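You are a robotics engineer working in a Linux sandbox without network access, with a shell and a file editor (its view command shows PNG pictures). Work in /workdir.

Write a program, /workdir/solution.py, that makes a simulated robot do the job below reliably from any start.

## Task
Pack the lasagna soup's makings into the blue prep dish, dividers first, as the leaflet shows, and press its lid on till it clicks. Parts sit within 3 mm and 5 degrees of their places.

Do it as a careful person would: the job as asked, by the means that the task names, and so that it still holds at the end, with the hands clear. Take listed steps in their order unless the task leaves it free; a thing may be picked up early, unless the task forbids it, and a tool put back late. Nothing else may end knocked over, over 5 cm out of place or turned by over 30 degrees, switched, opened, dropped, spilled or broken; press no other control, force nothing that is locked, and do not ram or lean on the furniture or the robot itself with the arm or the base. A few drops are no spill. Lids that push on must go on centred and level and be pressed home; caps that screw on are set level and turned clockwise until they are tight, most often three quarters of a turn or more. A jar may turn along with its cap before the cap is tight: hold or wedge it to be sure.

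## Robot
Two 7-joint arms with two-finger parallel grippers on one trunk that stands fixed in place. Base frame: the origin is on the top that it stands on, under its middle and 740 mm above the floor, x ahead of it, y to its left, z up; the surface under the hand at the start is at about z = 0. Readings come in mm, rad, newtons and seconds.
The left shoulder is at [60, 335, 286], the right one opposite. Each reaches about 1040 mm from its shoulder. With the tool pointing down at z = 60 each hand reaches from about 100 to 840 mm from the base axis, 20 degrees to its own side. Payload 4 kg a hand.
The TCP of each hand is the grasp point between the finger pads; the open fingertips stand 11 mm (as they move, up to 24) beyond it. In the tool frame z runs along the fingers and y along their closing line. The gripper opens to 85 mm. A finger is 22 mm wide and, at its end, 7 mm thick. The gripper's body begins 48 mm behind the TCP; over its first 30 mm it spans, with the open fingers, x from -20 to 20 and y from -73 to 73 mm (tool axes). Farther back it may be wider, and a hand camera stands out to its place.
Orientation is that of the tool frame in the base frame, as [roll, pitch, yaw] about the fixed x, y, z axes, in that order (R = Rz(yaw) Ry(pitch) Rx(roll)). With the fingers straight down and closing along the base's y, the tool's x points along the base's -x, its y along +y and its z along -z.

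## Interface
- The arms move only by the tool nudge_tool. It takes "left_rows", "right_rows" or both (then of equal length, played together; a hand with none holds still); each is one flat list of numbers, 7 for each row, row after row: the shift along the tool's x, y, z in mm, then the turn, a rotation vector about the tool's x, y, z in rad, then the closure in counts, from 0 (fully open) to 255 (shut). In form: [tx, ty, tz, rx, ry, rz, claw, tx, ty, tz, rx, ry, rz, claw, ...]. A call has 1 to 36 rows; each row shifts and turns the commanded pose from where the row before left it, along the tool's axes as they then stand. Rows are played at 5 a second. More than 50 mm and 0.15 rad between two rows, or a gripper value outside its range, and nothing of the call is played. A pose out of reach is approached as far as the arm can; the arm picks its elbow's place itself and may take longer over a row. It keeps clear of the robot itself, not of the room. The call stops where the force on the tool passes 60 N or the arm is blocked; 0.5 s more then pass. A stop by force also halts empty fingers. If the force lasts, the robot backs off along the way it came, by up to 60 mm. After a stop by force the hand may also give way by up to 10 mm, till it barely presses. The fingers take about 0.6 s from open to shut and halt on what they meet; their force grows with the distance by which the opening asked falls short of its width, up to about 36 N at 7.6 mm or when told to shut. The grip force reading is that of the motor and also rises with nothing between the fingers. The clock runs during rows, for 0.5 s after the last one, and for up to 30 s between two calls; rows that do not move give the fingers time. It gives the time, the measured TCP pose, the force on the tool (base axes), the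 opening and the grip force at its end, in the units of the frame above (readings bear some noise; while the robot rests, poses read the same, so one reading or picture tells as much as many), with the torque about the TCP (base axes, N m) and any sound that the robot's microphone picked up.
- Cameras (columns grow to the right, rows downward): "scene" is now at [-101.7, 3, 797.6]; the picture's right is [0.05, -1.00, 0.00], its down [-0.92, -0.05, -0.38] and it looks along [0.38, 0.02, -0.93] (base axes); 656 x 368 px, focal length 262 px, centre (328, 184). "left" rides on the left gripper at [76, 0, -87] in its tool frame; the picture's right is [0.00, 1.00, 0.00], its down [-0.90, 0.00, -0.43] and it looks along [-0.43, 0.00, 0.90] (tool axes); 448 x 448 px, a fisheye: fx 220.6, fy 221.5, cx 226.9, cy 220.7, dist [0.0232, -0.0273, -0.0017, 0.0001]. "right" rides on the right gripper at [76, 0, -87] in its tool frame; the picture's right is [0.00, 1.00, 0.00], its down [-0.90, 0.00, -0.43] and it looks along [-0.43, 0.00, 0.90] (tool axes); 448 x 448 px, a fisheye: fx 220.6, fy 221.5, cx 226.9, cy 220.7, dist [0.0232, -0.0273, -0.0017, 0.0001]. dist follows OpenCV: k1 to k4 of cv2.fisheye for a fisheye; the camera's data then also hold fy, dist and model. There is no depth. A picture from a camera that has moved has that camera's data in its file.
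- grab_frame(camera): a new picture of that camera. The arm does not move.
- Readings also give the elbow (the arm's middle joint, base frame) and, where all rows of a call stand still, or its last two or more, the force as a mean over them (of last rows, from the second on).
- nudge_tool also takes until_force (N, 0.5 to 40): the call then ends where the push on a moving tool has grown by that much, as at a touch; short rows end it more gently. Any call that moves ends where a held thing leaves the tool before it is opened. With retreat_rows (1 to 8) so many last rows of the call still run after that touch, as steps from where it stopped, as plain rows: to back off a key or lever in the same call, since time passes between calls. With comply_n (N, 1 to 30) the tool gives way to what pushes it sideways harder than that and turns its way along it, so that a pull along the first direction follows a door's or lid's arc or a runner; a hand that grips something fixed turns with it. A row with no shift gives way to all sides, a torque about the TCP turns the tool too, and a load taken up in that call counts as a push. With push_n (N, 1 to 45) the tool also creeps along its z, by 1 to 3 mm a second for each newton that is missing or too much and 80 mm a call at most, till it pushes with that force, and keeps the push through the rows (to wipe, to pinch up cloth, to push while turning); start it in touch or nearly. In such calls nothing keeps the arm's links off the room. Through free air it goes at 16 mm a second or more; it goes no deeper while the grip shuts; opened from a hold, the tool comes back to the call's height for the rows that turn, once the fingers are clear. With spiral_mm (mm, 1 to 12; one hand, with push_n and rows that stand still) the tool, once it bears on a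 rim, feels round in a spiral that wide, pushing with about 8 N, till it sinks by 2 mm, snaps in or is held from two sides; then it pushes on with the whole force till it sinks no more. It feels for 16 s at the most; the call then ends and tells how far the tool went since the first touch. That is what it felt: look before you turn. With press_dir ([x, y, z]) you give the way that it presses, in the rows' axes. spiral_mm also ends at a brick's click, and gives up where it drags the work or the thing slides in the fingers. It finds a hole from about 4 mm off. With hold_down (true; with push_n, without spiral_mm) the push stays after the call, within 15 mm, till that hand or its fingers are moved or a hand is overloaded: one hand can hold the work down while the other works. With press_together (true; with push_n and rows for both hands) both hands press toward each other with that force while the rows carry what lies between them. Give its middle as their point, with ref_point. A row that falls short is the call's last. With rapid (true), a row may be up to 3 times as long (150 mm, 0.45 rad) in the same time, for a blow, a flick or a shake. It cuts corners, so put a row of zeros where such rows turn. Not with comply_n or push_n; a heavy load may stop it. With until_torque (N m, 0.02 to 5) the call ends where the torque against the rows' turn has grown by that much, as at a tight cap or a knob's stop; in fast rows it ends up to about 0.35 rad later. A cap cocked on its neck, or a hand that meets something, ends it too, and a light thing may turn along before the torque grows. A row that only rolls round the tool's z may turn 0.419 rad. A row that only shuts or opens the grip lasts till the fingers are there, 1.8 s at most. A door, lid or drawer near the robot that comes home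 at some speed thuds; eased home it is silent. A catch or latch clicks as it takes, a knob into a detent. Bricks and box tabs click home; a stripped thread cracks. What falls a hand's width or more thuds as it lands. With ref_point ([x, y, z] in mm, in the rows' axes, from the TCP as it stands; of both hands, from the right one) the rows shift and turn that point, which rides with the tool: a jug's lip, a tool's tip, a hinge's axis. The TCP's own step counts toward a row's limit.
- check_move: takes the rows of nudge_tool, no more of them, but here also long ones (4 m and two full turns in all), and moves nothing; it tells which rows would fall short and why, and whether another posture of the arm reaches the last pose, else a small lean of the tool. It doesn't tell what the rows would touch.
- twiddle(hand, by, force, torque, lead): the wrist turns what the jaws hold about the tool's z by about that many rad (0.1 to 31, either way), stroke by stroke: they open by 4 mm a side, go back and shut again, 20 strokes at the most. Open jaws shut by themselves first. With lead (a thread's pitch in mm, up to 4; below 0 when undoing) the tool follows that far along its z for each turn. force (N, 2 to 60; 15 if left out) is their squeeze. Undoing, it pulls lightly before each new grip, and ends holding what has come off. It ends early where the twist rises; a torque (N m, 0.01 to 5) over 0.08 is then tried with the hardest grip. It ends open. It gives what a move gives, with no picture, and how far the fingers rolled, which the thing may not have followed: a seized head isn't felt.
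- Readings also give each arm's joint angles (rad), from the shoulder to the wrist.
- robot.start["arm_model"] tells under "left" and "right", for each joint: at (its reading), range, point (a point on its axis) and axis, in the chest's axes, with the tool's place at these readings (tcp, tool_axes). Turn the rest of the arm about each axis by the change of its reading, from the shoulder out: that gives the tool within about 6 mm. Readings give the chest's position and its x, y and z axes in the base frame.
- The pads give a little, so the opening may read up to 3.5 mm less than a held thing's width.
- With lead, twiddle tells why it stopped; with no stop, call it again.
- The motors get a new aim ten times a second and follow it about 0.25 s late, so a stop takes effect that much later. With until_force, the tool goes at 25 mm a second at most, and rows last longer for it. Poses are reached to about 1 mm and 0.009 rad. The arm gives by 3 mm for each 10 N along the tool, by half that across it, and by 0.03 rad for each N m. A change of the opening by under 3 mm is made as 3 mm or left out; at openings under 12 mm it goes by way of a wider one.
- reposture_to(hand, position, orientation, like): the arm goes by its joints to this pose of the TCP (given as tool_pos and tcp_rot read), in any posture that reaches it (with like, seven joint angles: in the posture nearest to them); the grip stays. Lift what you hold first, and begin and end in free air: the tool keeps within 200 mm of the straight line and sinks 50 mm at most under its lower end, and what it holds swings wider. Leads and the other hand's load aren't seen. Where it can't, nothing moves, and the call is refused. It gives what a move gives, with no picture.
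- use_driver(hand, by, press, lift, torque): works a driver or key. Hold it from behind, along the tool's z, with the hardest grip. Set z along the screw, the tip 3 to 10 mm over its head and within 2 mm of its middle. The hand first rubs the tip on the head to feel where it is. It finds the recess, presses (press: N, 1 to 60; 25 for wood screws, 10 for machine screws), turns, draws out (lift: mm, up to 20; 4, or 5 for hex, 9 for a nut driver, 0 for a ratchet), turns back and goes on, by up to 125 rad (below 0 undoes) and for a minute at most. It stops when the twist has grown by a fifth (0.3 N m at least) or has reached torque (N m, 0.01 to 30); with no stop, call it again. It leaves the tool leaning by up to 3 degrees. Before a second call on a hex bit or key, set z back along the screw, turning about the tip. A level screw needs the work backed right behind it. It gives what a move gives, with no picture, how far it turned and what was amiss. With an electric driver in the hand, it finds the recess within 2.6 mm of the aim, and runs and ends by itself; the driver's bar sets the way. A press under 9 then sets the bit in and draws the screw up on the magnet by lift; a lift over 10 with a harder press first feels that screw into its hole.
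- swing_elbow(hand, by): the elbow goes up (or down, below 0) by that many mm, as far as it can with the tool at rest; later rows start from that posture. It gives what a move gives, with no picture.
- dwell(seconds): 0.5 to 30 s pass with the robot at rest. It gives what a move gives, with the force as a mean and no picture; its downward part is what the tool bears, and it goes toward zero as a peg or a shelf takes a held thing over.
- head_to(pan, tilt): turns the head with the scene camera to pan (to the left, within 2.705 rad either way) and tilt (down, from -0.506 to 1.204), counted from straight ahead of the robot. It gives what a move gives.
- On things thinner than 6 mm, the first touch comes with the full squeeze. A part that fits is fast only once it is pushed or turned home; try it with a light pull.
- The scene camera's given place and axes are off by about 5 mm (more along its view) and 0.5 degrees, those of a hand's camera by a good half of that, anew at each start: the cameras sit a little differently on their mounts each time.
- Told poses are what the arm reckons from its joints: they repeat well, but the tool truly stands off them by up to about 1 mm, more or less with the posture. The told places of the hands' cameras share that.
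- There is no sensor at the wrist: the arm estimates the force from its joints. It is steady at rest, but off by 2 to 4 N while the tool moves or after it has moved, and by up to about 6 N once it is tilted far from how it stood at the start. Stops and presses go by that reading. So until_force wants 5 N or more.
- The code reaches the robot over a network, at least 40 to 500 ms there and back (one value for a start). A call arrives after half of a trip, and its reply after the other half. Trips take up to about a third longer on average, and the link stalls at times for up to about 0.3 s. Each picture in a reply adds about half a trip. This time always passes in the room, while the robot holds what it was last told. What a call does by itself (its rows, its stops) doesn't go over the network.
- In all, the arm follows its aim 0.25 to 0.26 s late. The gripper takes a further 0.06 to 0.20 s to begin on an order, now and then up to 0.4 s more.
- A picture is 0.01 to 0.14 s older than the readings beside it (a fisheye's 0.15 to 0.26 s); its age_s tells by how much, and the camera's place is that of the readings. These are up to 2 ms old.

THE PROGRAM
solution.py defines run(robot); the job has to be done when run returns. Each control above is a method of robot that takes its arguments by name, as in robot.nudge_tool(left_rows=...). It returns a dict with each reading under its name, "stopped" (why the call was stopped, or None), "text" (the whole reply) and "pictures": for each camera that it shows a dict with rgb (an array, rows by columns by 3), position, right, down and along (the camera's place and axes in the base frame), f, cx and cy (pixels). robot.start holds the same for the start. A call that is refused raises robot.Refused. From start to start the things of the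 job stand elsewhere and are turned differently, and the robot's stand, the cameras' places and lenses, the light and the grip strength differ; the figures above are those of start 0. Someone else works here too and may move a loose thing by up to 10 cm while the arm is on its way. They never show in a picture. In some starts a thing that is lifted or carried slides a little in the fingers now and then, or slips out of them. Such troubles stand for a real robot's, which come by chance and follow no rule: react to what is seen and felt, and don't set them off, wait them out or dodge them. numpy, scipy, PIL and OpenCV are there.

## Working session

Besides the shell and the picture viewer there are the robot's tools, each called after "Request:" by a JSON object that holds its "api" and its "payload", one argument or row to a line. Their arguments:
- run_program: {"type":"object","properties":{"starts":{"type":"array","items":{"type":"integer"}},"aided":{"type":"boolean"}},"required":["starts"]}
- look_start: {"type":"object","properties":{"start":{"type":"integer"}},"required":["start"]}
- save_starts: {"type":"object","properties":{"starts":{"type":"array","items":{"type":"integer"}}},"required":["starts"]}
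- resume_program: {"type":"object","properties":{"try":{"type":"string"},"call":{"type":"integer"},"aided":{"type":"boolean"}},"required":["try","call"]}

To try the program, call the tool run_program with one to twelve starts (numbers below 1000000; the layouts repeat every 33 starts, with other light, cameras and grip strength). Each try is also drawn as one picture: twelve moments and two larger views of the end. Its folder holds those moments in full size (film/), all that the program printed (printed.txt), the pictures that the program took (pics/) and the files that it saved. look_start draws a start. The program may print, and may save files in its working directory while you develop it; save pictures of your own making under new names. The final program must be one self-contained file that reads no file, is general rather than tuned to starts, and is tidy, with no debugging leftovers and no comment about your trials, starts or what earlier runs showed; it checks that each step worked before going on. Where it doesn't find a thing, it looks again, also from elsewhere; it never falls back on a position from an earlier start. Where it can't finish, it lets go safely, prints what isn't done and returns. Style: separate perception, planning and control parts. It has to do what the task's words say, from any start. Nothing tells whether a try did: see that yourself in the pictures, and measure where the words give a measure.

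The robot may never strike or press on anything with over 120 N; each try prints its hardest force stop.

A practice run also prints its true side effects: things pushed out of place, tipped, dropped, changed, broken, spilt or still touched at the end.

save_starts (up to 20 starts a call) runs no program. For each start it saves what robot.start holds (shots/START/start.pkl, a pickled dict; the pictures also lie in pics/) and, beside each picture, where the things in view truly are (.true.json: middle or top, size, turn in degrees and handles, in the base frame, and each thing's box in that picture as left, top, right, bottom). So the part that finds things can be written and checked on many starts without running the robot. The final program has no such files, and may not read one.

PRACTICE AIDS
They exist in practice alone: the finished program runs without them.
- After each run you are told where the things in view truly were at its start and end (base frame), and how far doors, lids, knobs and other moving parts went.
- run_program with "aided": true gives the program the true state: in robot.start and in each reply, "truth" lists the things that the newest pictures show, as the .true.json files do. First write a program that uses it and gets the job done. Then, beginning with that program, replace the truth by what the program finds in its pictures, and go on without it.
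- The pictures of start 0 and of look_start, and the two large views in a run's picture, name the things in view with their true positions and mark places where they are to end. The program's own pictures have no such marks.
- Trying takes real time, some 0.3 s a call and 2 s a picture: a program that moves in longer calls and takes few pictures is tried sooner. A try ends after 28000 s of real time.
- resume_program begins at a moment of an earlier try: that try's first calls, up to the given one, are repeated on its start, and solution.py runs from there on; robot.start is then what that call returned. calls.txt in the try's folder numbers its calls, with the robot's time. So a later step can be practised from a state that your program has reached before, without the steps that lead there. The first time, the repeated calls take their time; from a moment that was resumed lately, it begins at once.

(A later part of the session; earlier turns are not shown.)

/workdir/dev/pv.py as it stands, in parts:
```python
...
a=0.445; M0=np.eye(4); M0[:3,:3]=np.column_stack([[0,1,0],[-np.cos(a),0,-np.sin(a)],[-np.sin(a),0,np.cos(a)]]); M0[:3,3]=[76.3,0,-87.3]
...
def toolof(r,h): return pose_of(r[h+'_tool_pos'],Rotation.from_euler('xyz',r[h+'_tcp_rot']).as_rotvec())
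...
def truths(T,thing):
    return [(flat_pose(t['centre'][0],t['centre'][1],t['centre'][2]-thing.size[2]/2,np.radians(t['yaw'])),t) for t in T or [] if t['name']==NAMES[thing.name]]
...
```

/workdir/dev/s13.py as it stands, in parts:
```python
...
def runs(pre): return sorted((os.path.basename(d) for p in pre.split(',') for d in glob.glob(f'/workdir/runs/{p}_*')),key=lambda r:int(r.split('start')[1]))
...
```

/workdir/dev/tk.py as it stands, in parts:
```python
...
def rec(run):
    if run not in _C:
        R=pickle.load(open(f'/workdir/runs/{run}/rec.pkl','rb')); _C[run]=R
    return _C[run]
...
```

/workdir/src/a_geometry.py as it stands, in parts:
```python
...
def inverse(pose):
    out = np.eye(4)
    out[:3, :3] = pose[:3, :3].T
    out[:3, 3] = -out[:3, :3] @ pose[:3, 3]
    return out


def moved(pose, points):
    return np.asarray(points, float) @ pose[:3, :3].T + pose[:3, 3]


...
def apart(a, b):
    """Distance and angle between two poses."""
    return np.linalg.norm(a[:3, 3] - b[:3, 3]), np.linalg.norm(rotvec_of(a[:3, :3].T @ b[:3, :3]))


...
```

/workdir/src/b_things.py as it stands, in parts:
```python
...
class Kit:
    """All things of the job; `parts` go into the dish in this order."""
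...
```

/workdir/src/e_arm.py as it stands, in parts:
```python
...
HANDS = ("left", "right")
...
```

Request:
{"api": "run_program", "payload": {
  "starts": [8,10,12,18,19,20,21,22,23,24,25,26],
  "aided": true
}}

```text
start 8: the program ran to its end; ended at 489 s after 280 calls; force stops 0; side effects: none; picture: runs/031_start8/film.png
truly, at the start (base frame, mm): prep dish middle [334.0, -17.0, 29.0], turned 108.0 degrees; long divider middle [196.0, -303.0, 30.0], turned -80.0 degrees; short divider middle [149.0, -312.0, 30.0], turned -80.0 degrees; browned sausage middle [439.0, 292.0, 19.0], turned -103.0 degrees; browned sausage middle [487.0, 278.0, 19.0], turned -108.0 degrees; lasagna noodle bundle middle [180.0, 289.0, 13.0], turned 115.0 degrees; onion tub middle [154.0, 85.0, 21.0], turned -17.0 degrees; spinach tub middle [285.0, 206.0, 21.0], turned -144.0 degrees; dish lid middle [418.0, -444.0, 17.0], turned -175.0 degrees; leaflet middle [615.0, -83.0, 133.0], turned -83.0 degrees; oblong plate middle [463.0, 285.0, 6.0], turned -106.0 degrees; divider holder middle [172.0, -307.0, 10.0], turned -80.0 degrees
truly, at the end (base frame, mm): prep dish middle [334.0, -17.0, 29.0], turned 108.0 degrees; long divider middle [334.0, -17.0, 30.0], turned 108.0 degrees; short divider middle [325.0, 11.0, 30.0], turned -162.0 degrees; browned sausage middle [368.0, -34.0, 20.0], turned -55.0 degrees; browned sausage middle [294.0, -69.0, 20.0], turned 108.0 degrees; lasagna noodle bundle middle [389.0, -35.0, 46.0], turned 108.0 degrees; onion tub middle [277.0, 35.0, 27.0], turned 45.0 degrees; spinach tub middle [350.0, 59.0, 27.0], turned 159.0 degrees; dish lid middle [335.0, -17.0, 68.0], turned -72.0 degrees; leaflet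 middle [615.0, -83.0, 133.0], turned -83.0 degrees; oblong plate middle [463.0, 285.0, 6.0], turned -106.0 degrees; divider holder middle [172.0, -307.0, 10.0], turned -80.0 degrees
second sausage: the left arm was stopped on its way
second sausage: no hand gets to it
second sausage: no hand gets to it
SKIP too many setbacks with the second sausage
   eyes measure_in_dish noodle bundle -> None pic 24
noodle bundle placed None
first sausage placed [2.04 0.  ]
   eyes measure_in_dish second sausage -> None pic 35
second sausage placed None
   eyes measure_in_dish noodle bundle -> None pic 35
noodle bundle placed None
   eyes follow prep dish -> False pic 39
   eyes search  -> False pic 40
lid: the dish is not to be seen
   eyes follow prep dish -> False pic 44
   eyes search  -> False pic 45
lid: the dish is not to be seen
lid: caught 7 mm over its place
All is packed and the lid is on.
TRUE long(0.0,0.0,0|0,0) shor(-0.1,0.6,0|0,0) saus(0.9,0.1,0|0,0) saus(0.9,32.1,0|0,0) nood(3.9,-8.7,27|0,0) onio(-0.8,-0.6,0|0,0) spin(-1.0,-0.0,0|0,0) lid(-0.3,-1.0,1|0,0)
cpu 29 pics 54

start 10: the program ran to its end; ended at 332 s after 199 calls; force stops 0; side effects: none; picture: runs/031_start10/film.png
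truly, at the start (base frame, mm): prep dish middle [522.0, 2.0, 29.0], turned 169.0 degrees; long divider middle [269.0, 168.0, 30.0], turned -171.0 degrees; short divider middle [262.0, 215.0, 30.0], turned -171.0 degrees; browned sausage middle [778.0, -6.0, 19.0], turned 156.0 degrees; browned sausage middle [756.0, -51.0, 19.0], turned 151.0 degrees; lasagna noodle bundle middle [763.0, 225.0, 13.0], turned -52.0 degrees; onion tub middle [625.0, 177.0, 21.0], turned -36.0 degrees; spinach tub middle [504.0, 160.0, 21.0], turned -142.0 degrees; dish lid middle [232.0, -15.0, 17.0], turned -103.0 degrees; divider holder middle [265.0, 192.0, 10.0], turned -171.0 degrees; leaflet middle [663.0, -291.0, 133.0], turned 179.0 degrees
truly, at the end (base frame, mm): prep dish middle [519.0, 3.0, 29.0], turned 169.0 degrees; long divider middle [520.0, 3.0, 30.0], turned 169.0 degrees; short divider middle [490.0, 8.0, 30.0], turned 79.0 degrees; browned sausage middle [778.0, -6.0, 19.0], turned 156.0 degrees; browned sausage middle [756.0, -51.0, 19.0], turned 151.0 degrees; lasagna noodle bundle middle [562.0, 35.0, 19.0], turned -11.0 degrees; onion tub middle [445.0, -20.0, 27.0], turned -92.0 degrees; spinach tub middle [461.0, 54.0, 27.0], turned 162.0 degrees; dish lid middle [519.0, 3.0, 67.0], turned -11.0 degrees; oblong plate middle [767.0, -29.0, 6.0], turned 153.0 degrees; leaflet middle [663.0, -291.0, 133.0], turned 179.0 degrees; divider holder middle [265.0, 191.0, 10.0], turned -172.0 degrees
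long divider: caught 7 mm over its place
first sausage: no hand gets to it
first sausage: no hand gets to it
first sausage: no hand gets to it
SKIP too many setbacks with the first sausage
second sausage: no hand gets to it
second sausage: no hand gets to it
second sausage: no hand gets to it
SKIP too many setbacks with the second sausage
noodle bundle placed [2.17 0.  ]
   eyes measure_in_dish first sausage -> None pic 30
first sausage placed None
   eyes measure_in_dish second sausage -> None pic 30
second sausage placed None
noodle bundle placed [2.97 0.  ]
All is packed and the lid is on.
TRUE long(-1.0,-0.2,0|0,0) shor(0.6,0.6,0|0,0) saus(-204.9,-46.2,-1|-18,0) saus(-204.9,-14.2,-1|-18,0) nood(1.9,-1.6,0|0,0) onio(1.1,-0.7,0|0,0) spin(-1.6,0.2,0|0,0) lid(0.0,0.0,0|0,0)
cpu 15 pics 36

start 12: the program ran to its end; ended at 429 s after 251 calls; force stops 0; side effects: none; picture: runs/031_start12/film.png
truly, at the start (base frame, mm): prep dish middle [147.0, 74.0, 29.0], turned -87.0 degrees; long divider middle [251.0, -328.0, 30.0], turned -117.0 degrees; short divider middle [209.0, -306.0, 30.0], turned -117.0 degrees; browned sausage middle [438.0, 357.0, 19.0], turned -121.0 degrees; browned sausage middle [480.0, 329.0, 19.0], turned -126.0 degrees; lasagna noodle bundle middle [147.0, 428.0, 13.0], turned 163.0 degrees; onion tub middle [382.0, 76.0, 21.0], turned -4.0 degrees; spinach tub middle [245.0, 259.0, 21.0], turned 109.0 degrees; dish lid middle [481.0, -363.0, 17.0], turned 9.0 degrees; leaflet middle [614.0, 2.0, 133.0], turned -93.0 degrees; oblong plate middle [459.0, 343.0, 6.0], turned -124.0 degrees; divider holder middle [230.0, -317.0, 10.0], turned -117.0 degrees
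truly, at the end (base frame, mm): prep dish middle [149.0, 72.0, 29.0], turned -87.0 degrees; long divider middle [149.0, 72.0, 30.0], turned -87.0 degrees; short divider middle [150.0, 42.0, 30.0], turned -177.0 degrees; browned sausage middle [168.0, 112.0, 20.0], turned 93.0 degrees; browned sausage middle [201.0, 114.0, 20.0], turned -86.0 degrees; lasagna noodle bundle middle [109.0, 104.0, 19.0], turned 94.0 degrees; onion tub middle [191.0, 7.0, 27.0], turned -46.0 degrees; spinach tub middle [116.0, 2.0, 27.0], turned 14.0 degrees; dish lid middle [149.0, 72.0, 67.0], turned 93.0 degrees; divider holder middle [230.0, -317.0, 10.0], turned -117.0 degrees
   eyes search  -> False pic 0
   heard thud call 75
first sausage: the left arm was stopped on its way
second sausage: it is not in the fingers
noodle bundle placed [5.51 0.  ]
noodle bundle placed [4.11 0.  ]
All is packed and the lid is on.
TRUE long(0.0,0.0,0|0,0) shor(-0.6,-0.0,0|0,0) saus(-1.2,0.1,0|1,0) saus(-1.0,-0.9,0|0,0) nood(4.0,-0.3,0|1,0) onio(-1.0,-0.2,0|0,0) spin(1.1,0.9,0|0,0) lid(0.0,0.0,0|0,0)
cpu 20 pics 50

start 18: the program ran to its end; ended at 382 s after 214 calls; force stops 0; side effects: none; picture: runs/031_start18/film.png
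truly, at the start (base frame, mm): prep dish middle [439.0, -88.0, 29.0], turned 99.0 degrees; long divider middle [297.0, -260.0, 30.0], turned -83.0 degrees; short divider middle [250.0, -265.0, 30.0], turned -83.0 degrees; browned sausage middle [452.0, 286.0, 19.0], turned -85.0 degrees; browned sausage middle [502.0, 288.0, 19.0], turned -90.0 degrees; lasagna noodle bundle middle [222.0, 131.0, 13.0], turned 20.0 degrees; onion tub middle [325.0, 293.0, 21.0], turned 159.0 degrees; spinach tub middle [464.0, 127.0, 21.0], turned -74.0 degrees; dish lid middle [510.0, -450.0, 17.0], turned 169.0 degrees; leaflet middle [671.0, 54.0, 133.0], turned -90.0 degrees; oblong plate middle [477.0, 287.0, 6.0], turned -88.0 degrees; divider holder middle [274.0, -262.0, 10.0], turned -83.0 degrees
truly, at the end (base frame, mm): prep dish middle [440.0, -88.0, 29.0], turned 99.0 degrees; long divider middle [440.0, -88.0, 30.0], turned 99.0 degrees; short divider middle [435.0, -58.0, 30.0], turned 9.0 degrees; browned sausage middle [424.0, -130.0, 20.0], turned -81.0 degrees; browned sausage middle [392.0, -136.0, 20.0], turned -81.0 degrees; lasagna noodle bundle middle [485.0, -121.0, 19.0], turned -81.0 degrees; onion tub middle [392.0, -26.0, 27.0], turned 89.0 degrees; spinach tub middle [467.0, -15.0, 27.0], turned -110.0 degrees; dish lid middle [439.0, -88.0, 68.0], turned -81.0 degrees; leaflet middle [671.0, 54.0, 133.0], turned -90.0 degrees; divider holder middle [274.0, -262.0, 10.0], turned -83.0 degrees; oblong plate middle [477.0, 287.0, 6.0], turned -88.0 degrees
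first sausage: it is not in the fingers
first sausage: no hand gets to it
first sausage: no hand gets to it
SKIP too many setbacks with the first sausage
noodle bundle placed [2.59 0.01]
All is packed and the lid is on.
TRUE long(0.0,0.0,0|0,0) shor(0.2,-0.4,0|0,0) saus(-1.9,0.9,0|0,0) saus(-1.0,0.4,0|0,0) nood(-1.6,-1.3,0|0,0) onio(0.7,0.3,0|0,0) spin(-0.1,0.0,0|0,0) lid(0.2,1.0,1|0,0)
cpu 18 pics 41

start 19: the program ran to its end; ended at 339 s after 238 calls; force stops 0; side effects: none; picture: runs/031_start19/film.png
truly, at the start (base frame, mm): prep dish middle [371.0, -88.0, 29.0], turned -80.0 degrees; long divider middle [197.0, -329.0, 30.0], turned -89.0 degrees; short divider middle [149.0, -330.0, 30.0], turned -89.0 degrees; browned sausage middle [474.0, 277.0, 19.0], turned -78.0 degrees; browned sausage middle [523.0, 285.0, 19.0], turned -83.0 degrees; lasagna noodle bundle middle [185.0, -71.0, 13.0], turned -70.0 degrees; onion tub middle [406.0, 433.0, 21.0], turned 122.0 degrees; spinach tub middle [416.0, 98.0, 21.0], turned -5.0 degrees; dish lid middle [401.0, -410.0, 17.0], turned 36.0 degrees; leaflet middle [655.0, -41.0, 133.0], turned -89.0 degrees; oblong plate middle [499.0, 281.0, 6.0], turned -81.0 degrees; divider holder middle [173.0, -329.0, 10.0], turned -89.0 degrees
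truly, at the end (base frame, mm): prep dish middle [371.0, -89.0, 29.0], turned -80.0 degrees; long divider middle [370.0, -89.0, 30.0], turned -80.0 degrees; short divider middle [376.0, -119.0, 30.0], turned -170.0 degrees; browned sausage middle [386.0, -48.0, 20.0], turned -80.0 degrees; browned sausage middle [417.0, -42.0, 20.0], turned -81.0 degrees; lasagna noodle bundle middle [326.0, -58.0, 19.0], turned -80.0 degrees; onion tub middle [419.0, -150.0, 27.0], turned 116.0 degrees; spinach tub middle [344.0, -162.0, 27.0], turned -130.0 degrees; dish lid middle [371.0, -89.0, 67.0], turned 100.0 degrees; leaflet middle [655.0, -41.0, 133.0], turned -89.0 degrees; divider holder middle [173.0, -329.0, 10.0], turned -89.0 degrees; oblong plate middle [499.0, 281.0, 6.0], turned -81.0 degrees
   eyes measure_in_dish spinach tub -> None pic 43
spinach tub placed None
All is packed and the lid is on.
TRUE long(-0.2,-1.0,0|0,0) shor(-0.3,-0.4,0|0,0) saus(-0.3,-0.5,0|-1,0) saus(0.2,-0.1,0|0,0) nood(-0.3,-0.9,0|0,0) onio(1.2,-0.6,0|0,0) spin(-1.5,-0.3,0|0,0) lid(0.0,0.0,0|0,0)
cpu 19 pics 49

start 20: the program ran to its end; ended at 387 s after 224 calls; force stops 0; side effects: none; picture: runs/031_start20/film.png
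truly, at the start (base frame, mm): prep dish middle [452.0, -131.0, 29.0], turned 98.0 degrees; long divider middle [287.0, -319.0, 30.0], turned -90.0 degrees; short divider middle [239.0, -319.0, 30.0], turned -90.0 degrees; browned sausage middle [437.0, 229.0, 19.0], turned -97.0 degrees; browned sausage middle [486.0, 220.0, 19.0], turned -102.0 degrees; lasagna noodle bundle middle [225.0, 190.0, 13.0], turned -56.0 degrees; onion tub middle [446.0, 55.0, 21.0], turned 38.0 degrees; spinach tub middle [272.0, -161.0, 21.0], turned -54.0 degrees; dish lid middle [545.0, -490.0, 17.0], turned 14.0 degrees; leaflet middle [688.0, -11.0, 133.0], turned -86.0 degrees; divider holder middle [263.0, -319.0, 10.0], turned -90.0 degrees; oblong plate middle [461.0, 225.0, 6.0], turned -100.0 degrees
truly, at the end (base frame, mm): prep dish middle [451.0, -131.0, 29.0], turned 98.0 degrees; long divider middle [452.0, -130.0, 30.0], turned 98.0 degrees; short divider middle [447.0, -101.0, 30.0], turned -172.0 degrees; browned sausage middle [403.0, -178.0, 20.0], turned -81.0 degrees; browned sausage middle [436.0, -173.0, 20.0], turned -82.0 degrees; lasagna noodle bundle middle [495.0, -163.0, 19.0], turned -82.0 degrees; onion tub middle [404.0, -69.0, 27.0], turned 122.0 degrees; spinach tub middle [479.0, -59.0, 27.0], turned -61.0 degrees; dish lid middle [451.0, -131.0, 67.0], turned 98.0 degrees; leaflet middle [688.0, -11.0, 133.0], turned -86.0 degrees; divider holder middle [263.0, -319.0, 10.0], turned -90.0 degrees; oblong plate middle [461.0, 225.0, 6.0], turned -100.0 degrees
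   eyes measure_in_dish first sausage -> None pic 16
first sausage placed None
All is packed and the lid is on.
TRUE long(0.9,-1.1,0|0,0) shor(-0.2,-0.3,0|0,1) saus(-1.9,0.1,0|1,0) saus(-1.5,-1.3,0|0,0) nood(0.2,-1.1,0|0,0) onio(0.0,-0.1,0|0,0) spin(-0.2,0.6,0|0,0) lid(-0.0,0.0,0|0,0)
cpu 19 pics 43

start 21: the program ran to its end; ended at 338 s after 217 calls; force stops 0; side effects: none; picture: runs/031_start21/film.png
truly, at the start (base frame, mm): prep dish middle [321.0, -100.0, 29.0], turned 45.0 degrees; long divider middle [349.0, -407.0, 30.0], turned -97.0 degrees; short divider middle [301.0, -401.0, 30.0], turned -97.0 degrees; browned sausage middle [467.0, 254.0, 19.0], turned -82.0 degrees; browned sausage middle [517.0, 258.0, 19.0], turned -87.0 degrees; lasagna noodle bundle middle [311.0, 346.0, 13.0], turned -85.0 degrees; onion tub middle [114.0, 156.0, 21.0], turned -79.0 degrees; spinach tub middle [313.0, 103.0, 21.0], turned -144.0 degrees; dish lid middle [501.0, -499.0, 17.0], turned 93.0 degrees; divider holder middle [325.0, -404.0, 10.0], turned -97.0 degrees; leaflet middle [645.0, -93.0, 133.0], turned -91.0 degrees; oblong plate middle [492.0, 256.0, 6.0], turned -85.0 degrees
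truly, at the end (base frame, mm): prep dish middle [322.0, -99.0, 29.0], turned 45.0 degrees; long divider middle [322.0, -100.0, 30.0], turned 45.0 degrees; short divider middle [343.0, -78.0, 30.0], turned -45.0 degrees; browned sausage middle [259.0, -88.0, 20.0], turned -135.0 degrees; browned sausage middle [281.0, -110.0, 20.0], turned -135.0 degrees; lasagna noodle bundle middle [323.0, -153.0, 19.0], turned -135.0 degrees; onion tub middle [343.0, -24.0, 27.0], turned -139.0 degrees; spinach tub middle [396.0, -78.0, 27.0], turned 156.0 degrees; dish lid middle [322.0, -99.0, 67.0], turned -134.0 degrees; leaflet middle [645.0, -93.0, 133.0], turned -91.0 degrees; divider holder middle [325.0, -404.0, 10.0], turned -97.0 degrees; oblong plate middle [492.0, 256.0, 6.0], turned -85.0 degrees
first sausage placed [2.29 0.  ]
first sausage placed [2.92 0.  ]
second sausage placed [2.33 0.  ]
All is packed and the lid is on.
TRUE long(-0.7,-0.7,0|0,0) shor(0.0,0.3,0|0,1) saus(1.2,-1.7,0|0,0) saus(1.2,-0.8,0|0,0) nood(0.5,-0.9,0|0,0) onio(-0.2,0.0,0|0,0) spin(-0.2,1.0,0|0,0) lid(0.0,0.0,0|1,0)
cpu 17 pics 43

start 22: the program ran to its end; ended at 370 s after 219 calls; force stops 0; side effects: none; picture: runs/031_start22/film.png
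truly, at the start (base frame, mm): prep dish middle [411.0, 115.0, 29.0], turned -93.0 degrees; long divider middle [166.0, -160.0, 30.0], turned -97.0 degrees; short divider middle [118.0, -154.0, 30.0], turned -97.0 degrees; browned sausage middle [427.0, 434.0, 19.0], turned -98.0 degrees; browned sausage middle [476.0, 424.0, 19.0], turned -103.0 degrees; lasagna noodle bundle middle [216.0, 503.0, 13.0], turned -23.0 degrees; onion tub middle [277.0, 207.0, 21.0], turned -8.0 degrees; spinach tub middle [175.0, 374.0, 21.0], turned -110.0 degrees; dish lid middle [338.0, -174.0, 17.0], turned 104.0 degrees; oblong plate middle [452.0, 429.0, 6.0], turned -101.0 degrees; leaflet middle [660.0, 68.0, 133.0], turned -85.0 degrees; divider holder middle [142.0, -157.0, 10.0], turned -97.0 degrees
truly, at the end (base frame, mm): prep dish middle [410.0, 115.0, 29.0], turned -93.0 degrees; long divider middle [409.0, 115.0, 30.0], turned -94.0 degrees; short divider middle [407.0, 85.0, 30.0], turned -3.0 degrees; browned sausage middle [434.0, 150.0, 20.0], turned -93.0 degrees; browned sausage middle [466.0, 148.0, 20.0], turned -94.0 degrees; lasagna noodle bundle middle [373.0, 155.0, 19.0], turned -94.0 degrees; onion tub middle [443.0, 45.0, 27.0], turned -148.0 degrees; spinach tub middle [368.0, 51.0, 27.0], turned -127.0 degrees; dish lid middle [410.0, 115.0, 67.0], turned 86.0 degrees; leaflet middle [660.0, 68.0, 133.0], turned -85.0 degrees; oblong plate middle [452.0, 429.0, 6.0], turned -101.0 degrees; divider holder middle [142.0, -157.0, 10.0], turned -97.0 degrees
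   eyes measure_in_dish second sausage -> None pic 21
second sausage placed None
first sausage placed [2.05 0.01]
All is packed and the lid is on.
TRUE long(0.1,-1.0,0|-1,0) shor(-1.4,-0.1,0|0,0) saus(2.1,0.2,0|-1,0) saus(1.8,0.1,0|0,0) nood(-0.0,-1.0,0|-1,0) onio(1.1,-0.9,0|0,0) spin(-1.8,0.9,0|0,0) lid(0.0,-0.0,0|-1,0)
cpu 18 pics 44

start 23: the program ran to its end; ended at 369 s after 237 calls; force stops 0; side effects: none; picture: runs/031_start23/film.png
truly, at the start (base frame, mm): prep dish middle [429.0, 1.0, 29.0], turned 85.0 degrees; long divider middle [181.0, -183.0, 30.0], turned -73.0 degrees; short divider middle [135.0, -197.0, 30.0], turned -73.0 degrees; browned sausage middle [384.0, 250.0, 19.0], turned -76.0 degrees; browned sausage middle [433.0, 260.0, 19.0], turned -81.0 degrees; lasagna noodle bundle middle [204.0, 475.0, 13.0], turned 94.0 degrees; onion tub middle [257.0, 8.0, 21.0], turned -159.0 degrees; spinach tub middle [163.0, 233.0, 21.0], turned 130.0 degrees; dish lid middle [431.0, -320.0, 17.0], turned -177.0 degrees; leaflet middle [671.0, 41.0, 133.0], turned -94.0 degrees; oblong plate middle [408.0, 255.0, 6.0], turned -79.0 degrees; divider holder middle [158.0, -190.0, 10.0], turned -73.0 degrees
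truly, at the end (base frame, mm): prep dish middle [429.0, 1.0, 29.0], turned 85.0 degrees; long divider middle [428.0, 1.0, 30.0], turned 86.0 degrees; short divider middle [431.0, 31.0, 30.0], turned -5.0 degrees; browned sausage middle [404.0, -37.0, 20.0], turned -95.0 degrees; browned sausage middle [372.0, -34.0, 20.0], turned -94.0 degrees; lasagna noodle bundle middle [464.0, -41.0, 19.0], turned 86.0 degrees; onion tub middle [397.0, 72.0, 27.0], turned -179.0 degrees; spinach tub middle [472.0, 65.0, 27.0], turned 106.0 degrees; dish lid middle [429.0, 1.0, 67.0], turned -95.0 degrees; leaflet middle [671.0, 41.0, 133.0], turned -94.0 degrees; oblong plate middle [408.0, 255.0, 6.0], turned -79.0 degrees; divider holder middle [158.0, -190.0, 10.0], turned -73.0 degrees
   eyes search  -> False pic 0
   eyes measure spinach tub -> None pic 35
   eyes measure_in_dish first sausage -> None pic 42
first sausage placed None
All is packed and the lid is on.
TRUE long(-0.1,1.0,0|1,0) shor(0.6,-0.1,0|0,0) saus(-1.8,-0.3,0|1,0) saus(-2.0,-0.4,0|0,0) nood(-0.8,-0.5,0|1,0) onio(-0.1,0.0,0|0,0) spin(0.2,0.9,0|0,0) lid(0.0,0.0,0|0,0)
cpu 20 pics 48

start 24: the program ran to its end; ended at 348 s after 223 calls; force stops 0; side effects: none; picture: runs/031_start24/film.png
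truly, at the start (base frame, mm): prep dish middle [252.0, -55.0, 29.0], turned -118.0 degrees; long divider middle [286.0, -328.0, 30.0], turned -67.0 degrees; short divider middle [242.0, -347.0, 30.0], turned -67.0 degrees; browned sausage middle [442.0, 281.0, 19.0], turned -87.0 degrees; browned sausage middle [492.0, 281.0, 19.0], turned -92.0 degrees; lasagna noodle bundle middle [454.0, 33.0, 13.0], turned 175.0 degrees; onion tub middle [177.0, 194.0, 21.0], turned 165.0 degrees; spinach tub middle [477.0, 134.0, 21.0], turned -128.0 degrees; dish lid middle [580.0, -386.0, 17.0], turned -27.0 degrees; leaflet middle [658.0, -3.0, 133.0], turned -92.0 degrees; oblong plate middle [467.0, 281.0, 6.0], turned -90.0 degrees; divider holder middle [264.0, -338.0, 10.0], turned -67.0 degrees
truly, at the end (base frame, mm): prep dish middle [252.0, -57.0, 29.0], turned -118.0 degrees; long divider middle [252.0, -56.0, 30.0], turned -118.0 degrees; short divider middle [237.0, -83.0, 30.0], turned -28.0 degrees; browned sausage middle [317.0, -50.0, 20.0], turned -119.0 degrees; browned sausage middle [288.0, -34.0, 20.0], turned -118.0 degrees; lasagna noodle bundle middle [237.0, -4.0, 19.0], turned 61.0 degrees; onion tub middle [253.0, -134.0, 27.0], turned 121.0 degrees; spinach tub middle [186.0, -98.0, 27.0], turned -141.0 degrees; dish lid middle [252.0, -57.0, 68.0], turned -118.0 degrees; divider holder middle [264.0, -338.0, 10.0], turned -67.0 degrees; leaflet middle [658.0, -3.0, 133.0], turned -92.0 degrees; oblong plate middle [467.0, 281.0, 6.0], turned -90.0 degrees
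first sausage placed [2.73 0.02]
   eyes measure_in_dish spinach tub -> None pic 37
spinach tub placed None
All is packed and the lid is on.
TRUE long(-0.9,-0.5,0|0,0) shor(-1.0,0.0,0|0,0) saus(1.3,0.1,0|-1,0) saus(0.8,-1.0,0|0,0) nood(-1.8,-0.1,0|-1,0) onio(0.3,-1.0,0|0,0) spin(-1.3,-0.2,0|0,0) lid(0.0,0.0,1|0,0)
cpu 20 pics 43

start 25: the program ran to its end; ended at 469 s after 247 calls; force stops 0; side effects: none; picture: runs/031_start25/film.png
truly, at the start (base frame, mm): prep dish middle [380.0, -22.0, 29.0], turned -85.0 degrees; long divider middle [263.0, -407.0, 30.0], turned -122.0 degrees; short divider middle [222.0, -382.0, 30.0], turned -122.0 degrees; browned sausage middle [486.0, 238.0, 19.0], turned -83.0 degrees; browned sausage middle [536.0, 242.0, 19.0], turned -88.0 degrees; lasagna noodle bundle middle [228.0, 176.0, 13.0], turned 101.0 degrees; onion tub middle [229.0, -144.0, 21.0], turned -118.0 degrees; spinach tub middle [178.0, -44.0, 21.0], turned -112.0 degrees; dish lid middle [444.0, -461.0, 17.0], turned 88.0 degrees; oblong plate middle [511.0, 240.0, 6.0], turned -86.0 degrees; leaflet middle [697.0, -161.0, 133.0], turned -88.0 degrees; divider holder middle [243.0, -395.0, 10.0], turned -122.0 degrees
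truly, at the end (base frame, mm): prep dish middle [381.0, -20.0, 29.0], turned -85.0 degrees; long divider middle [380.0, -20.0, 30.0], turned -85.0 degrees; short divider middle [383.0, -50.0, 30.0], turned -175.0 degrees; browned sausage middle [398.0, 21.0, 20.0], turned -85.0 degrees; browned sausage middle [431.0, 23.0, 20.0], turned -85.0 degrees; lasagna noodle bundle middle [340.0, 15.0, 19.0], turned 95.0 degrees; onion tub middle [424.0, -84.0, 27.0], turned -101.0 degrees; spinach tub middle [350.0, -92.0, 27.0], turned -31.0 degrees; dish lid middle [381.0, -20.0, 67.0], turned 95.0 degrees; oblong plate middle [511.0, 240.0, 6.0], turned -86.0 degrees; leaflet middle [697.0, -161.0, 133.0], turned -88.0 degrees; divider holder middle [243.0, -395.0, 10.0], turned -122.0 degrees
first sausage: the left arm was stopped on its way
   eyes measure onion tub -> None pic 31
   eyes measure_in_dish second sausage -> None pic 43
second sausage placed None
All is packed and the lid is on.
TRUE long(-0.1,-1.0,0|0,0) shor(-0.6,-0.1,0|0,0) saus(-0.5,-0.4,0|0,180) saus(-1.4,-1.5,0|0,0) nood(-0.4,0.2,0|0,0) onio(0.2,-0.9,0|0,0) spin(1.3,-0.1,0|0,0) lid(0.0,0.0,0|0,0)
cpu 19 pics 49

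start 26: the program ran to its end; ended at 380 s after 238 calls; force stops 0; side effects: none; picture: runs/031_start26/film.png
truly, at the start (base frame, mm): prep dish middle [366.0, 200.0, 29.0], turned -174.0 degrees; long divider middle [180.0, -179.0, 30.0], turned -113.0 degrees; short divider middle [136.0, -161.0, 30.0], turned -113.0 degrees; browned sausage middle [370.0, 442.0, 19.0], turned -78.0 degrees; browned sausage middle [420.0, 450.0, 19.0], turned -83.0 degrees; lasagna noodle bundle middle [110.0, 446.0, 13.0], turned -161.0 degrees; onion tub middle [242.0, 348.0, 21.0], turned -146.0 degrees; spinach tub middle [275.0, 21.0, 21.0], turned 113.0 degrees; dish lid middle [470.0, -269.0, 17.0], turned -21.0 degrees; oblong plate middle [395.0, 446.0, 6.0], turned -81.0 degrees; leaflet middle [647.0, 127.0, 133.0], turned -88.0 degrees; divider holder middle [158.0, -170.0, 10.0], turned -113.0 degrees
truly, at the end (base frame, mm): prep dish middle [367.0, 198.0, 29.0], turned -174.0 degrees; long divider middle [367.0, 197.0, 30.0], turned -174.0 degrees; short divider middle [337.0, 194.0, 30.0], turned -84.0 degrees; browned sausage middle [406.0, 180.0, 20.0], turned -173.0 degrees; browned sausage middle [409.0, 148.0, 20.0], turned -173.0 degrees; lasagna noodle bundle middle [406.0, 240.0, 19.0], turned -174.0 degrees; onion tub middle [304.0, 153.0, 27.0], turned -155.0 degrees; spinach tub middle [296.0, 228.0, 27.0], turned 74.0 degrees; dish lid middle [367.0, 198.0, 67.0], turned 6.0 degrees; leaflet middle [647.0, 127.0, 133.0], turned -88.0 degrees; oblong plate middle [395.0, 446.0, 6.0], turned -81.0 degrees
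   eyes search  -> False pic 0
noodle bundle placed [5.89 0.01]
first sausage placed [2.6 0. ]
noodle bundle placed [4.38 0.01]
   heard thud call 205
lid: the right arm was stopped on its way
All is packed and the lid is on.
TRUE long(0.1,1.0,0|0,0) shor(0.8,-0.3,0|-0,0) saus(1.5,0.1,0|1,0) saus(1.1,-0.0,0|1,0) nood(-5.2,0.3,0|0,0) onio(-0.6,-0.3,0|0,0) spin(0.2,0.9,0|0,0) lid(0.0,0.0,0|0,0)
cpu 18 pics 47
```

```bash
cd /workdir/dev; cat data.py | head -30; cat > slips.py <<'E'
from pv import *
from s13 import runs
for pre in sys.argv[1:]:
  for run in runs(pre):
    R=rec(run); C=R['calls']; held={}
    for i,(n,kw,r) in enumerate(C):
        if 'left_tool_pos' not in r: continue
        for h in HANDS:
            g=r[h+'_finger_gap']
            if n=='nudge_tool' and h+'_rows' in kw:
                ask=(255-kw[h+'_rows'][-1])/3
                if h in held and ask>held[h][0]+1: held.pop(h)
                if h not in held and g>ask+1.5 and ask<55 and len(kw[h+'_rows'])==14 and not any(kw[h+'_rows'][:6]): held[h]=(ask,g,i,r[h+'_tool_pos'],r['time_s']); continue
            if h in held and (g<max(held[h][0]+1.2,held[h][1]-5) or 'left the tool' in str(r['stopped'])):
                ask,g0,i0,p0,t0=held.pop(h)
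                pic=[p for p in R['pics'] if p['call']>i][:1]
                nm={0:'div/lid',21:'sausage',44:'noodle',50:'tub'}.get(round(ask),'?')
                print(run,nm,f'gap {g0:.1f}->{g:.1f}',n,'call',i+1,f'(+{i-i0}, {r["time_s"]-t0:.1f}s)','from',np.round(p0),'at',np.round(r[h+'_tool_pos']),str(r['stopped'])[:30],r.get('heard'))
E
python slips.py 024 029 030 031
```

```text
import sys,pickle,json,glob; sys.path.insert(0,'/workdir/dev')
import tk
from tk import save,grid,up,rec,getpic
def loadsrc(g,*names):
    for f in names: exec(compile(open(f'/workdir/src/{f}.py').read(),f,'exec'),g)
NAMES={'divider holder':'divider holder','prep dish':'prep dish','leaflet':'leaflet','long divider':'long divider','short divider':'short divider','first sausage':'browned sausage','second sausage':'browned sausage','noodle bundle':'lasagna noodle bundle','onion tub':'onion tub','spinach tub':'spinach tub','lid':'dish lid','divider holder':'divider holder'}
def shot(s):
    d=pickle.load(open(f'/workdir/shots/{s}/start.pkl','rb')); T={}
    for f in glob.glob(f'/workdir/shots/{s}/pics/*.true.json'):
        T[[c for c in ('scene','left','right') if c in f.split('/')[-1]][0]]=json.load(open(f))['things']
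    return d,T
024_start100 div/lid gap 4.0->0.0 nudge_tool call 44 (+1, 2.0s) from [ 196. -367.   58.] at [ 197. -367.  135.] stopped in row 7 (left hand):  None
024_start101 sausage gap 24.0->18.0 nudge_tool call 101 (+33, 43.3s) from [467. 461.  47.] at [465. 479.  54.] stopped in row 20 (left hand): None
024_start101 sausage gap 24.0->19.9 nudge_tool call 145 (+32, 41.2s) from [467. 462.  47.] at [465. 480.  53.] stopped in row 19 (left hand): None
024_start101 sausage gap 24.0->19.9 nudge_tool call 190 (+33, 41.1s) from [466. 463.  47.] at [464. 481.  53.] stopped in row 20 (left hand): None
024_start101 sausage gap 24.0->20.4 nudge_tool call 235 (+33, 42.7s) from [466. 464.  47.] at [464. 482.  53.] stopped in row 18 (left hand): None
024_start101 sausage gap 24.0->19.9 nudge_tool call 279 (+32, 39.0s) from [466. 460.  47.] at [463. 478.  93.] stopped in row 9 (left hand):  None
024_start104 div/lid gap 4.0->0.0 reposture_to call 21 (+2, 4.3s) from [ 176. -206.   56.] at [401. -75. 135.] stopped (left hand): the held  None
024_start105 sausage gap 23.9->20.1 nudge_tool call 160 (+34, 44.1s) from [514. 395.  47.] at [520. 412. 116.] stopped in row 5 (left hand):  None
024_start105 sausage gap 24.5->20.5 reposture_to call 211 (+33, 43.8s) from [503. 368.  47.] at [392.  96. 159.] stopped (left hand): the held  None
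029_start2 noodle gap 47.5->44.5 nudge_tool call 146 (+1, 2.6s) from [256. 439.  37.] at [255. 439. 135.] stopped in row 9 (left hand):  None
029_start4 sausage gap 24.0->20.8 nudge_tool call 79 (+6, 9.6s) from [371. 442.  46.] at [338. 105. 124.] stopped in row 3 (left hand):  thud
029_start4 sausage gap 24.0->20.5 nudge_tool call 101 (+1, 1.6s) from [324. 459.  47.] at [323. 458. 111.] stopped in row 6 (left hand):  None
029_start4 div/lid gap 33.5->0.0 reposture_to call 237 (+2, 4.3s) from [ 416. -221.   37.] at [407. -74. 182.] stopped (right hand): the held None
029_start13 div/lid gap 33.7->0.0 nudge_tool call 198 (+1, 1.3s) from [ 411. -368.   37.] at [ 411. -369.   90.] stopped in row 4 (right hand): None
031_start8 sausage gap 24.0->20.4 reposture_to call 99 (+2, 6.6s) from [438. 292.  47.] at [342. -34. 135.] stopped (left hand): the held  None
031_start12 sausage gap 24.4->20.0 reposture_to call 75 (+2, 6.0s) from [479. 329.  46.] at [359. 163. 138.] stopped (left hand): the held  thud
031_start12 sausage gap 24.1->20.4 nudge_tool call 115 (+1, 2.2s) from [437. 357.  47.] at [438. 357. 136.] stopped in row 8 (left hand):  None
031_start25 sausage gap 24.5->20.2 reposture_to call 71 (+2, 5.1s) from [536. 242.  47.] at [464.  62. 135.] stopped (left hand): the held  None
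031_start26 div/lid gap 33.7->0.0 reposture_to call 205 (+3, 5.7s) from [ 470. -270.   37.] at [ 362. -102.  246.] stopped (right hand): the held thud
```

```bash
cd /workdir/dev; cat dropstat.py | head -20; cat > slides.py <<'E'
from pv import *
from s13 import runs
kit=Kit(); by={t.name:t for t in kit.things}
for pre in sys.argv[1:]:
  for run in runs(pre):
    R=rec(run); out=[]; seen=set(); first={}
    for p in R['pics']:
        if not p['load']: first={}; continue
        n,h,g=p['load']; t=by[n]; g=first.setdefault(n,g); T=toolof(p['readings'],h); est=T@inverse(g)
        tr=truths(p['truth'],t)
        if not tr: continue
        q,x=min(tr,key=lambda a:apart(a[0],est)[0]); d=moved(inverse(est),x['centre'])-[0,0,t.size[2]/2]
        tilt=abs(x['tilt']-np.degrees(np.arccos(min(est[2,2],1))))
        if (abs(d[2])>1.8 or abs(d[0])>3 or tilt>2.5) and (n,round(d[2]/2)) not in seen: seen.add((n,round(d[2]/2))); out.append(f"{n[:6]}({d[0]:.0f},{d[2]:.0f},t{tilt:.0f})")
    print(run,*out)
E
python slides.py 024 029 030 031
```

```text
import numpy as np,glob,sys
np.set_printoptions(precision=1,suppress=True,linewidth=170)
A=[np.load(f) for f in sorted(glob.glob(f'runs/{sys.argv[1]}_*/out.npy'))]
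for k in dict.fromkeys(map(tuple,A[0][:,:2])):
    print(k[0],k[1])
    for a in A:
        b=a[(a[:,0]==k[0])&(a[:,1]==k[1])]; ok=(abs(b[:,7])<4)&(abs(b[:,9])<5)&(b[:,10]>30)
        print('   fails',(~ok).sum(),'x',b[ok,6].mean().round(1),b[ok,6].std().round(1),'y',b[ok,7].mean().round(1),b[ok,7].std().round(1),'yaw',b[ok,8].std().round(1),'gap',b[:,4].mean().round(1),np.round(b[~ok][:,[2,3,7,9,10]]).tolist())
024_start100 short (1,5,t7)
024_start101
024_start102
024_start103 long d(-2,1,t11) short (-0,-2,t3)
024_start104
024_start105 long d(1,-4,t0) long d(-1,-3,t12) long d(1,-5,t0)
029_start1
029_start2 long d(-0,-7,t0) long d(-0,-7,t0) noodle(1,-6,t0) onion (-3,-1,t1)
029_start3
029_start4 noodle(-3,-0,t0) spinac(1,-4,t2)
029_start5
029_start6
029_start7
029_start9
029_start11 first (-1,2,t1)
029_start13 short (-0,-1,t3) lid(-1,-1,t3)
029_start14
029_start15
030_start16
031_start8 lid(1,0,t3) lid(0,-7,t1) lid(1,-7,t4)
031_start10 long d(-0,-7,t0)
031_start12 noodle(-0,-6,t1)
031_start18 short (1,-2,t2)
031_start19 first (1,2,t0) second(0,2,t1)
031_start20
031_start21
031_start22
031_start23
031_start24
031_start25 long d(-1,-3,t4) first (-1,-1,t168)
031_start26 noodle(3,0,t0)
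```

```bash
cd /workdir; ls runs | head -60 | tr '\n' ' '; ls runs/031_start8; for r in $(ls -d runs/*/out.npy | sed 's/_start.*//' | sort -u); do echo $r; python dev/dropstat.py $(basename $r) 2>&1 | cut -c1-150| head -24; done
```

```text
003_start0 004_start0 005_start12 006_start0 007_start0 008_start0 009_start17 010_start30 011_start17 012_start17 013_start17 014_start17 015_start17 016_start17 017_start0 018_start0 018_start8 019_start0 020_start0 021_start0 022_start132 022_start33 022_start66 022_start99 023_start66 023_start8 023_start99 024_start100 024_start101 024_start102 024_start103 024_start104 024_start105 025_start0 026_start0 027_start0 028_start105 029_start1 029_start11 029_start13 029_start14 029_start15 029_start2 029_start3 029_start4 029_start5 029_start6 029_start7 029_start9 030_start16 031_start10 031_start12 031_start18 031_start19 031_start20 031_start21 031_start22 031_start23 031_start24 031_start25 calls.txt
film
film.png
pics
printed.txt
rec.pkl
solution.py
runs/022
12.0 0.0
   fails 1 x 4.6 1.0 y 0.6 0.7 yaw 1.8 gap 27.6 [[10.0, -1.0, -4.0, 36.0, 65.0]]
   fails 1 x 3.9 0.8 y 0.1 1.1 yaw 1.2 gap 27.6 [[7.0, 0.0, -18.0, 72.0, 68.0]]
   fails 1 x 4.1 0.8 y 0.4 0.9 yaw 1.6 gap 28.0 [[10.0, 0.0, -10.0, 36.0, 66.0]]
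   fails 2 x 4.5 0.6 y -0.8 1.4 yaw 2.0 gap 27.5 [[10.0, -1.0, 19.0, 72.0, 65.0], [7.0, 2.0, -18.0, 0.0, 68.0]]
12.0 12.0
   fails 6 x 1.1 1.3 y 0.7 0.6 yaw 0.0 gap 27.8 [[9.0, 1.0, 28.0, 144.0, 63.0], [11.0, 1.0, 30.0, -144.0, 62.0], [9.0, 2.0, 13.0, -36.0, 64.0], [8.0, 
   fails 4 x 3.6 0.9 y -0.2 0.5 yaw 0.8 gap 27.6 [[9.0, 0.0, 28.0, 108.0, 64.0], [10.0, -0.0, 0.0, 36.0, 62.0], [10.0, -1.0, -2.0, -36.0, 62.0], [6.0,
   fails 4 x 2.5 1.3 y 0.4 0.5 yaw 0.9 gap 28.0 [[9.0, 2.0, 1.0, 36.0, 64.0], [11.0, 0.0, 4.0, 0.0, 62.0], [10.0, -1.0, -0.0, -36.0, 63.0], [10.0, -0.
   fails 5 x 2.8 1.2 y -0.7 1.0 yaw 1.6 gap 27.5 [[10.0, 1.0, -0.0, 36.0, 63.0], [10.0, 0.0, 0.0, -36.0, 63.0], [10.0, 1.0, -0.0, -36.0, 63.0], [8.0, 
8.0 4.0
   fails 3 x 1.6 1.2 y 0.7 0.7 yaw 1.4 gap 27.6 [[8.0, 2.0, 19.0, 72.0, 66.0], [9.0, 1.0, 14.0, -72.0, 64.0], [10.0, -2.0, -14.0, 72.0, 63.0]]
   fails 4 x 1.4 0.6 y -0.8 1.5 yaw 1.1 gap 27.6 [[11.0, -1.0, 13.0, 72.0, 63.0], [11.0, -1.0, 13.0, -72.0, 62.0], [8.0, -0.0, -20.0, 0.0, 65.0], [11.
   fails 5 x 2.1 0.9 y 1.0 1.0 yaw 0.7 gap 28.0 [[11.0, -1.0, 1.0, 36.0, 63.0], [9.0, 2.0, -18.0, -72.0, 64.0], [9.0, 1.0, -18.0, 0.0, 64.0], [10.0, 2
   fails 2 x 1.8 1.3 y -1.1 1.1 yaw 1.0 gap 27.5 [[9.0, -2.0, 18.0, 72.0, 64.0], [10.0, 1.0, -0.0, 36.0, 62.0]]
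18.0 9.0
   fails 4 x 3.9 1.1 y 0.9 0.5 yaw 1.7 gap 27.5 [[9.0, 0.0, -5.0, -36.0, 65.0], [8.0, -0.0, 4.0, 0.0, 66.0], [11.0, 2.0, -1.0, 36.0, 64.0], [10.0, -1.
   fails 0 x 4.9 1.1 y -0.1 0.6 yaw 1.4 gap 27.6 []
   fails 5 x 4.8 0.8 y -0.1 1.4 yaw 1.2 gap 28.0 [[10.0, -1.0, -1.0, -36.0, 65.0], [10.0, 0.0, -1.0, 36.0, 64.0], [10.0, -0.0, -0.0, 36.0, 64.0], [10.
   fails 2 x 4.0 1.1 y -0.6 0.9 yaw 1.2 gap 27.5 [[10.0, 0.0, 19.0, 108.0, 64.0], [10.0, 0.0, 15.0, -108.0, 64.0]]
12.0 -10.0
   fails 3 x 4.7 0.7 y 0.5 0.7 yaw 1.2 gap 27.7 [[9.0, -1.0, -14.0, 72.0, 69.0], [9.0, 1.0, 21.0, -108.0, 67.0], [9.0, 1.0, 0.0, -36.0, 68.0]]
   fails 1 x 4.6 0.5 y 0.2 1.2 yaw 1.4 gap 27.6 [[9.0, -0.0, 13.0, -72.0, 68.0]]
   fails 3 x 4.7 1.3 y 0.7 0.8 yaw 1.4 gap 28.0 [[9.0, 2.0, 14.0, 72.0, 68.0], [9.0, 1.0, -1.0, 36.0, 68.0], [9.0, 0.0, -12.0, -72.0, 68.0]]
runs/023
0.0 0.0
   fails 0 x 0.1 0.6 y -0.7 0.5 yaw 0.0 gap 24.4 []
   fails 0 x 0.6 0.4 y 0.9 0.5 yaw 0.0 gap 24.8 []
   fails 0 x 0.2 0.6 y -0.1 0.3 yaw 0.0 gap 24.4 []
5.0 0.0
   fails 0 x 1.7 0.4 y -0.5 0.7 yaw 0.0 gap 24.5 []
   fails 0 x 1.9 0.5 y 1.0 0.5 yaw 0.3 gap 24.7 []
   fails 0 x 1.6 0.8 y 0.3 0.5 yaw 0.5 gap 24.2 []
10.0 0.0
   fails 0 x 3.6 0.5 y -0.2 0.6 yaw 0.4 gap 24.2 []
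   fails 0 x 3.2 0.6 y 0.7 0.4 yaw 0.7 gap 24.7 []
   fails 0 x 3.6 0.5 y -0.1 0.5 yaw 0.3 gap 24.2 []
40.0 20.0
   fails 0 x 12.7 2.0 y -0.3 0.9 yaw 0.7 gap 28.0 []
   fails 0 x 12.6 1.6 y 0.7 1.0 yaw 0.7 gap 27.8 []
   fails 0 x 13.7 2.7 y -0.1 0.5 yaw 0.6 gap 27.5 []
16.0 8.0
   fails 3 x 8.8 0.9 y 0.6 0.9 yaw 0.9 gap 28.1 [[9.0, 1.0, -10.0, 36.0, 57.0], [9.0, 0.0, 10.0, -36.0, 57.0], [10.0, 1.0, 19.0, 108.0, 56.0]]
   fails 0 x 9.5 1.0 y -0.1 1.1 yaw 0.8 gap 27.6 []
   fails 0 x 9.5 0.6 y -0.8 1.0 yaw 1.1 gap 27.5 []
```

```bash
cd /workdir; cat dev/x7.py | head -50; head -c 1500 dev/x6.py
```

```text
def saus(b,near):
    c=[t for t in b.r['truth'] if 'saus' in t['name']]
    return min(c,key=lambda t:np.linalg.norm(np.array(t['centre'][:2])-near[:2]))
def run(robot):
    b=B(robot); b.arms=arms(robot.start); h='left'
    rep(b,'right',P(400,-500,400,0.5),quiet=True)
    b.snap('scene')
    t=b.T['browned sausage']; c=np.array(t['centre']); yaw=np.radians(t['yaw'])
    D=at_height(b.tp('prep dish'),0); dy=np.radians(b.T['prep dish']['yaw'])
    tp=tipz(28)
    rep(b,h,P(c[0],c[1],135,yaw),quiet=True); b.grip(h,44,quiet=True); b.snap(h)
    b.go(h,P(c[0],c[1],5+9.5+tp,yaw),step=15,quiet=True); b.grip(h,24,quiet=True); b.by(h,(0,0,100),step=20,quiet=True)
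    rep(b,h,P(D[0,3],D[1,3],135,dy),quiet=True); b.snap(h)
    b.go(h,P(D[0,3],D[1,3],6+9.5+tp+1,dy),step=15,quiet=True); b.grip(h,44,quiet=True)
    # (phi, pick pitch, d, tips)
    trials=[(0,0,0,17,0,22,0)]*6+[(0,0,0,17,0,22,20)]*2+[(0,0,0,19,0,22,0)]*4+[(0,0,0,19,0,22,20)]*1+[(0,0,0,17,2,22,0)]*5+[(0,0,0,17,4,22,0)]*5+[(0,0,0,17,0,0,0)]*3+[(4,0,0,17,0,22,0)]*5+[(12,0,0,17,0,22,0)]*4+[(12,0,0,17,4,22,0)]*4+[(38,19,30,8,4,24,0)]*5+[(12,6,30,8,4,24,0)]*5+[(12,12,0,8,0,24,0)]*5
    for k,(phi,p1,d,tips,roll,sq,wait) in enumerate(trials):
        t=saus(b,D[:3,3]); c=np.array(t['centre']); yaw=dy+wrap(np.radians(t['yaw'])-dy,np.pi)
        S=flat_pose(c[0],c[1],6,yaw)
        G=P(d,0,tips,0,-np.radians(p1))@pose_of(-Z*tp)
        b.go(h,at_height(S@G,max(b.aim[h][2,3],70)),gap=44,step=15,quiet=True)
        b.go(h,S@G,step=15,quiet=True); b.grip(h,sq,quiet=True); g0=b.r[h+'_finger_gap']
        piv=np.array([-40.3,0,14])
        S2=D@pose_of((0,0,6))@pose_of(piv)@pose_of(rotvec=-Y*np.radians(phi))@pose_of(rotvec=X*np.radians(roll))@pose_of(-piv)
        T=S2@G
        low=min(moved(T,[[11,0,tp],[-11,0,tp]])[:,2]); gap=max(59-low,0); T=shifted(T,Z*gap)
        b.by(h,(0,0,25),quiet=True)
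        b.go(h,shifted(T,Z*8),step=10,quiet=True); b.go(h,T,step=4,still=2,quiet=True)
        if wait: b.r=robot.dwell(seconds=wait)
        t0=saus(b,D[:3,3]); g=b.r[h+'_finger_gap']
        b.grip(h,g+4,quiet=True); b.r=robot.dwell(seconds=0.5)
        t1=saus(b,D[:3,3])
        print(phi,p1,d,tips,roll,sq,wait,'gap',g0,g,'air',round(gap,1),'z',t0['centre'][2],'at',moved(inverse(D),t1['centre'])[:2].round(1),'yaw',t1['yaw']-round(np.degrees(dy)),'tilt',t['tilt'],t0['tilt'],t1['tilt'],b.r.get('heard',''))
    b.grip(h,85,quiet=True); b.snap(h); b.save()
def saus(b,near):
    c=[t for t in b.r['truth'] if 'saus' in t['name']]
    return min(c,key=lambda t:np.linalg.norm(np.array(t['centre'][:2])-near[:2]))
def run(robot):
    b=B(robot); b.arms=arms(robot.start); h='left'
    rep(b,'right',P(400,-500,400,0.5),quiet=True)
    b.snap('scene')
    t=b.T['browned sausage']; c=np.array(t['centre']); yaw=np.radians(t['yaw'])
    D=at_height(b.tp('prep dish'),0); dy=np.radians(b.T['prep dish']['yaw'])
    tp=tipz(28)
    rep(b,h,P(c[0],c[1],135,yaw),quiet=True); b.grip(h,44,quiet=True); b.snap(h)
    b.go(h,P(c[0],c[1],5+9.5+tp,yaw),step=15,quiet=True); b.grip(h,24,quiet=True); b.by(h,(0,0,100),step=20,quiet=True)
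    rep(b,h,P(D[0,3],D[1,3],135,dy),quiet=True); b.snap(h)
    b.go(h,P(D[0,3],D[1,3],6+9.5+tp+1,dy),step=15,quiet=True); b.grip(h,44,quiet=True)
    # (phi, pick pitch, d, tips)
    trials=[(38,19,30,10)]*6+[(30,15,30,10)]*7+[(22,11,30,10)]*7+[(12,6,30,10)]*7+[(0,0,0,15.5)]*8+[(0,0,0,13)]*8
    for k,(phi,p1,d,tips) in enumerate(trials):
        t=saus(b,D[:3,3]); c=np.array(t['centre']); yaw=dy+wrap(np.radians(t['yaw'])-dy,np.pi)
        S=flat_pose(c[0],c[1],6,yaw)
        G=P(d,0,tips,0,-np.radians(p1))@pose_of(-Z*tp)
        b.go(h,at_height(S@G,max(b.aim[h][2,3],70)),gap=44,step=15,quiet=True)
        b.go(h,S@G,step=15,quiet=True); b.grip(h,24,quiet=True)
        piv=np.array([-40.3,0,14])
        S2=D@pose_of((0,0,6))@pose_of(piv)@pose_of(rotvec=-Y*np.radians(phi))@pose_of(-piv)
        T=S2@G
        low=min(moved
```

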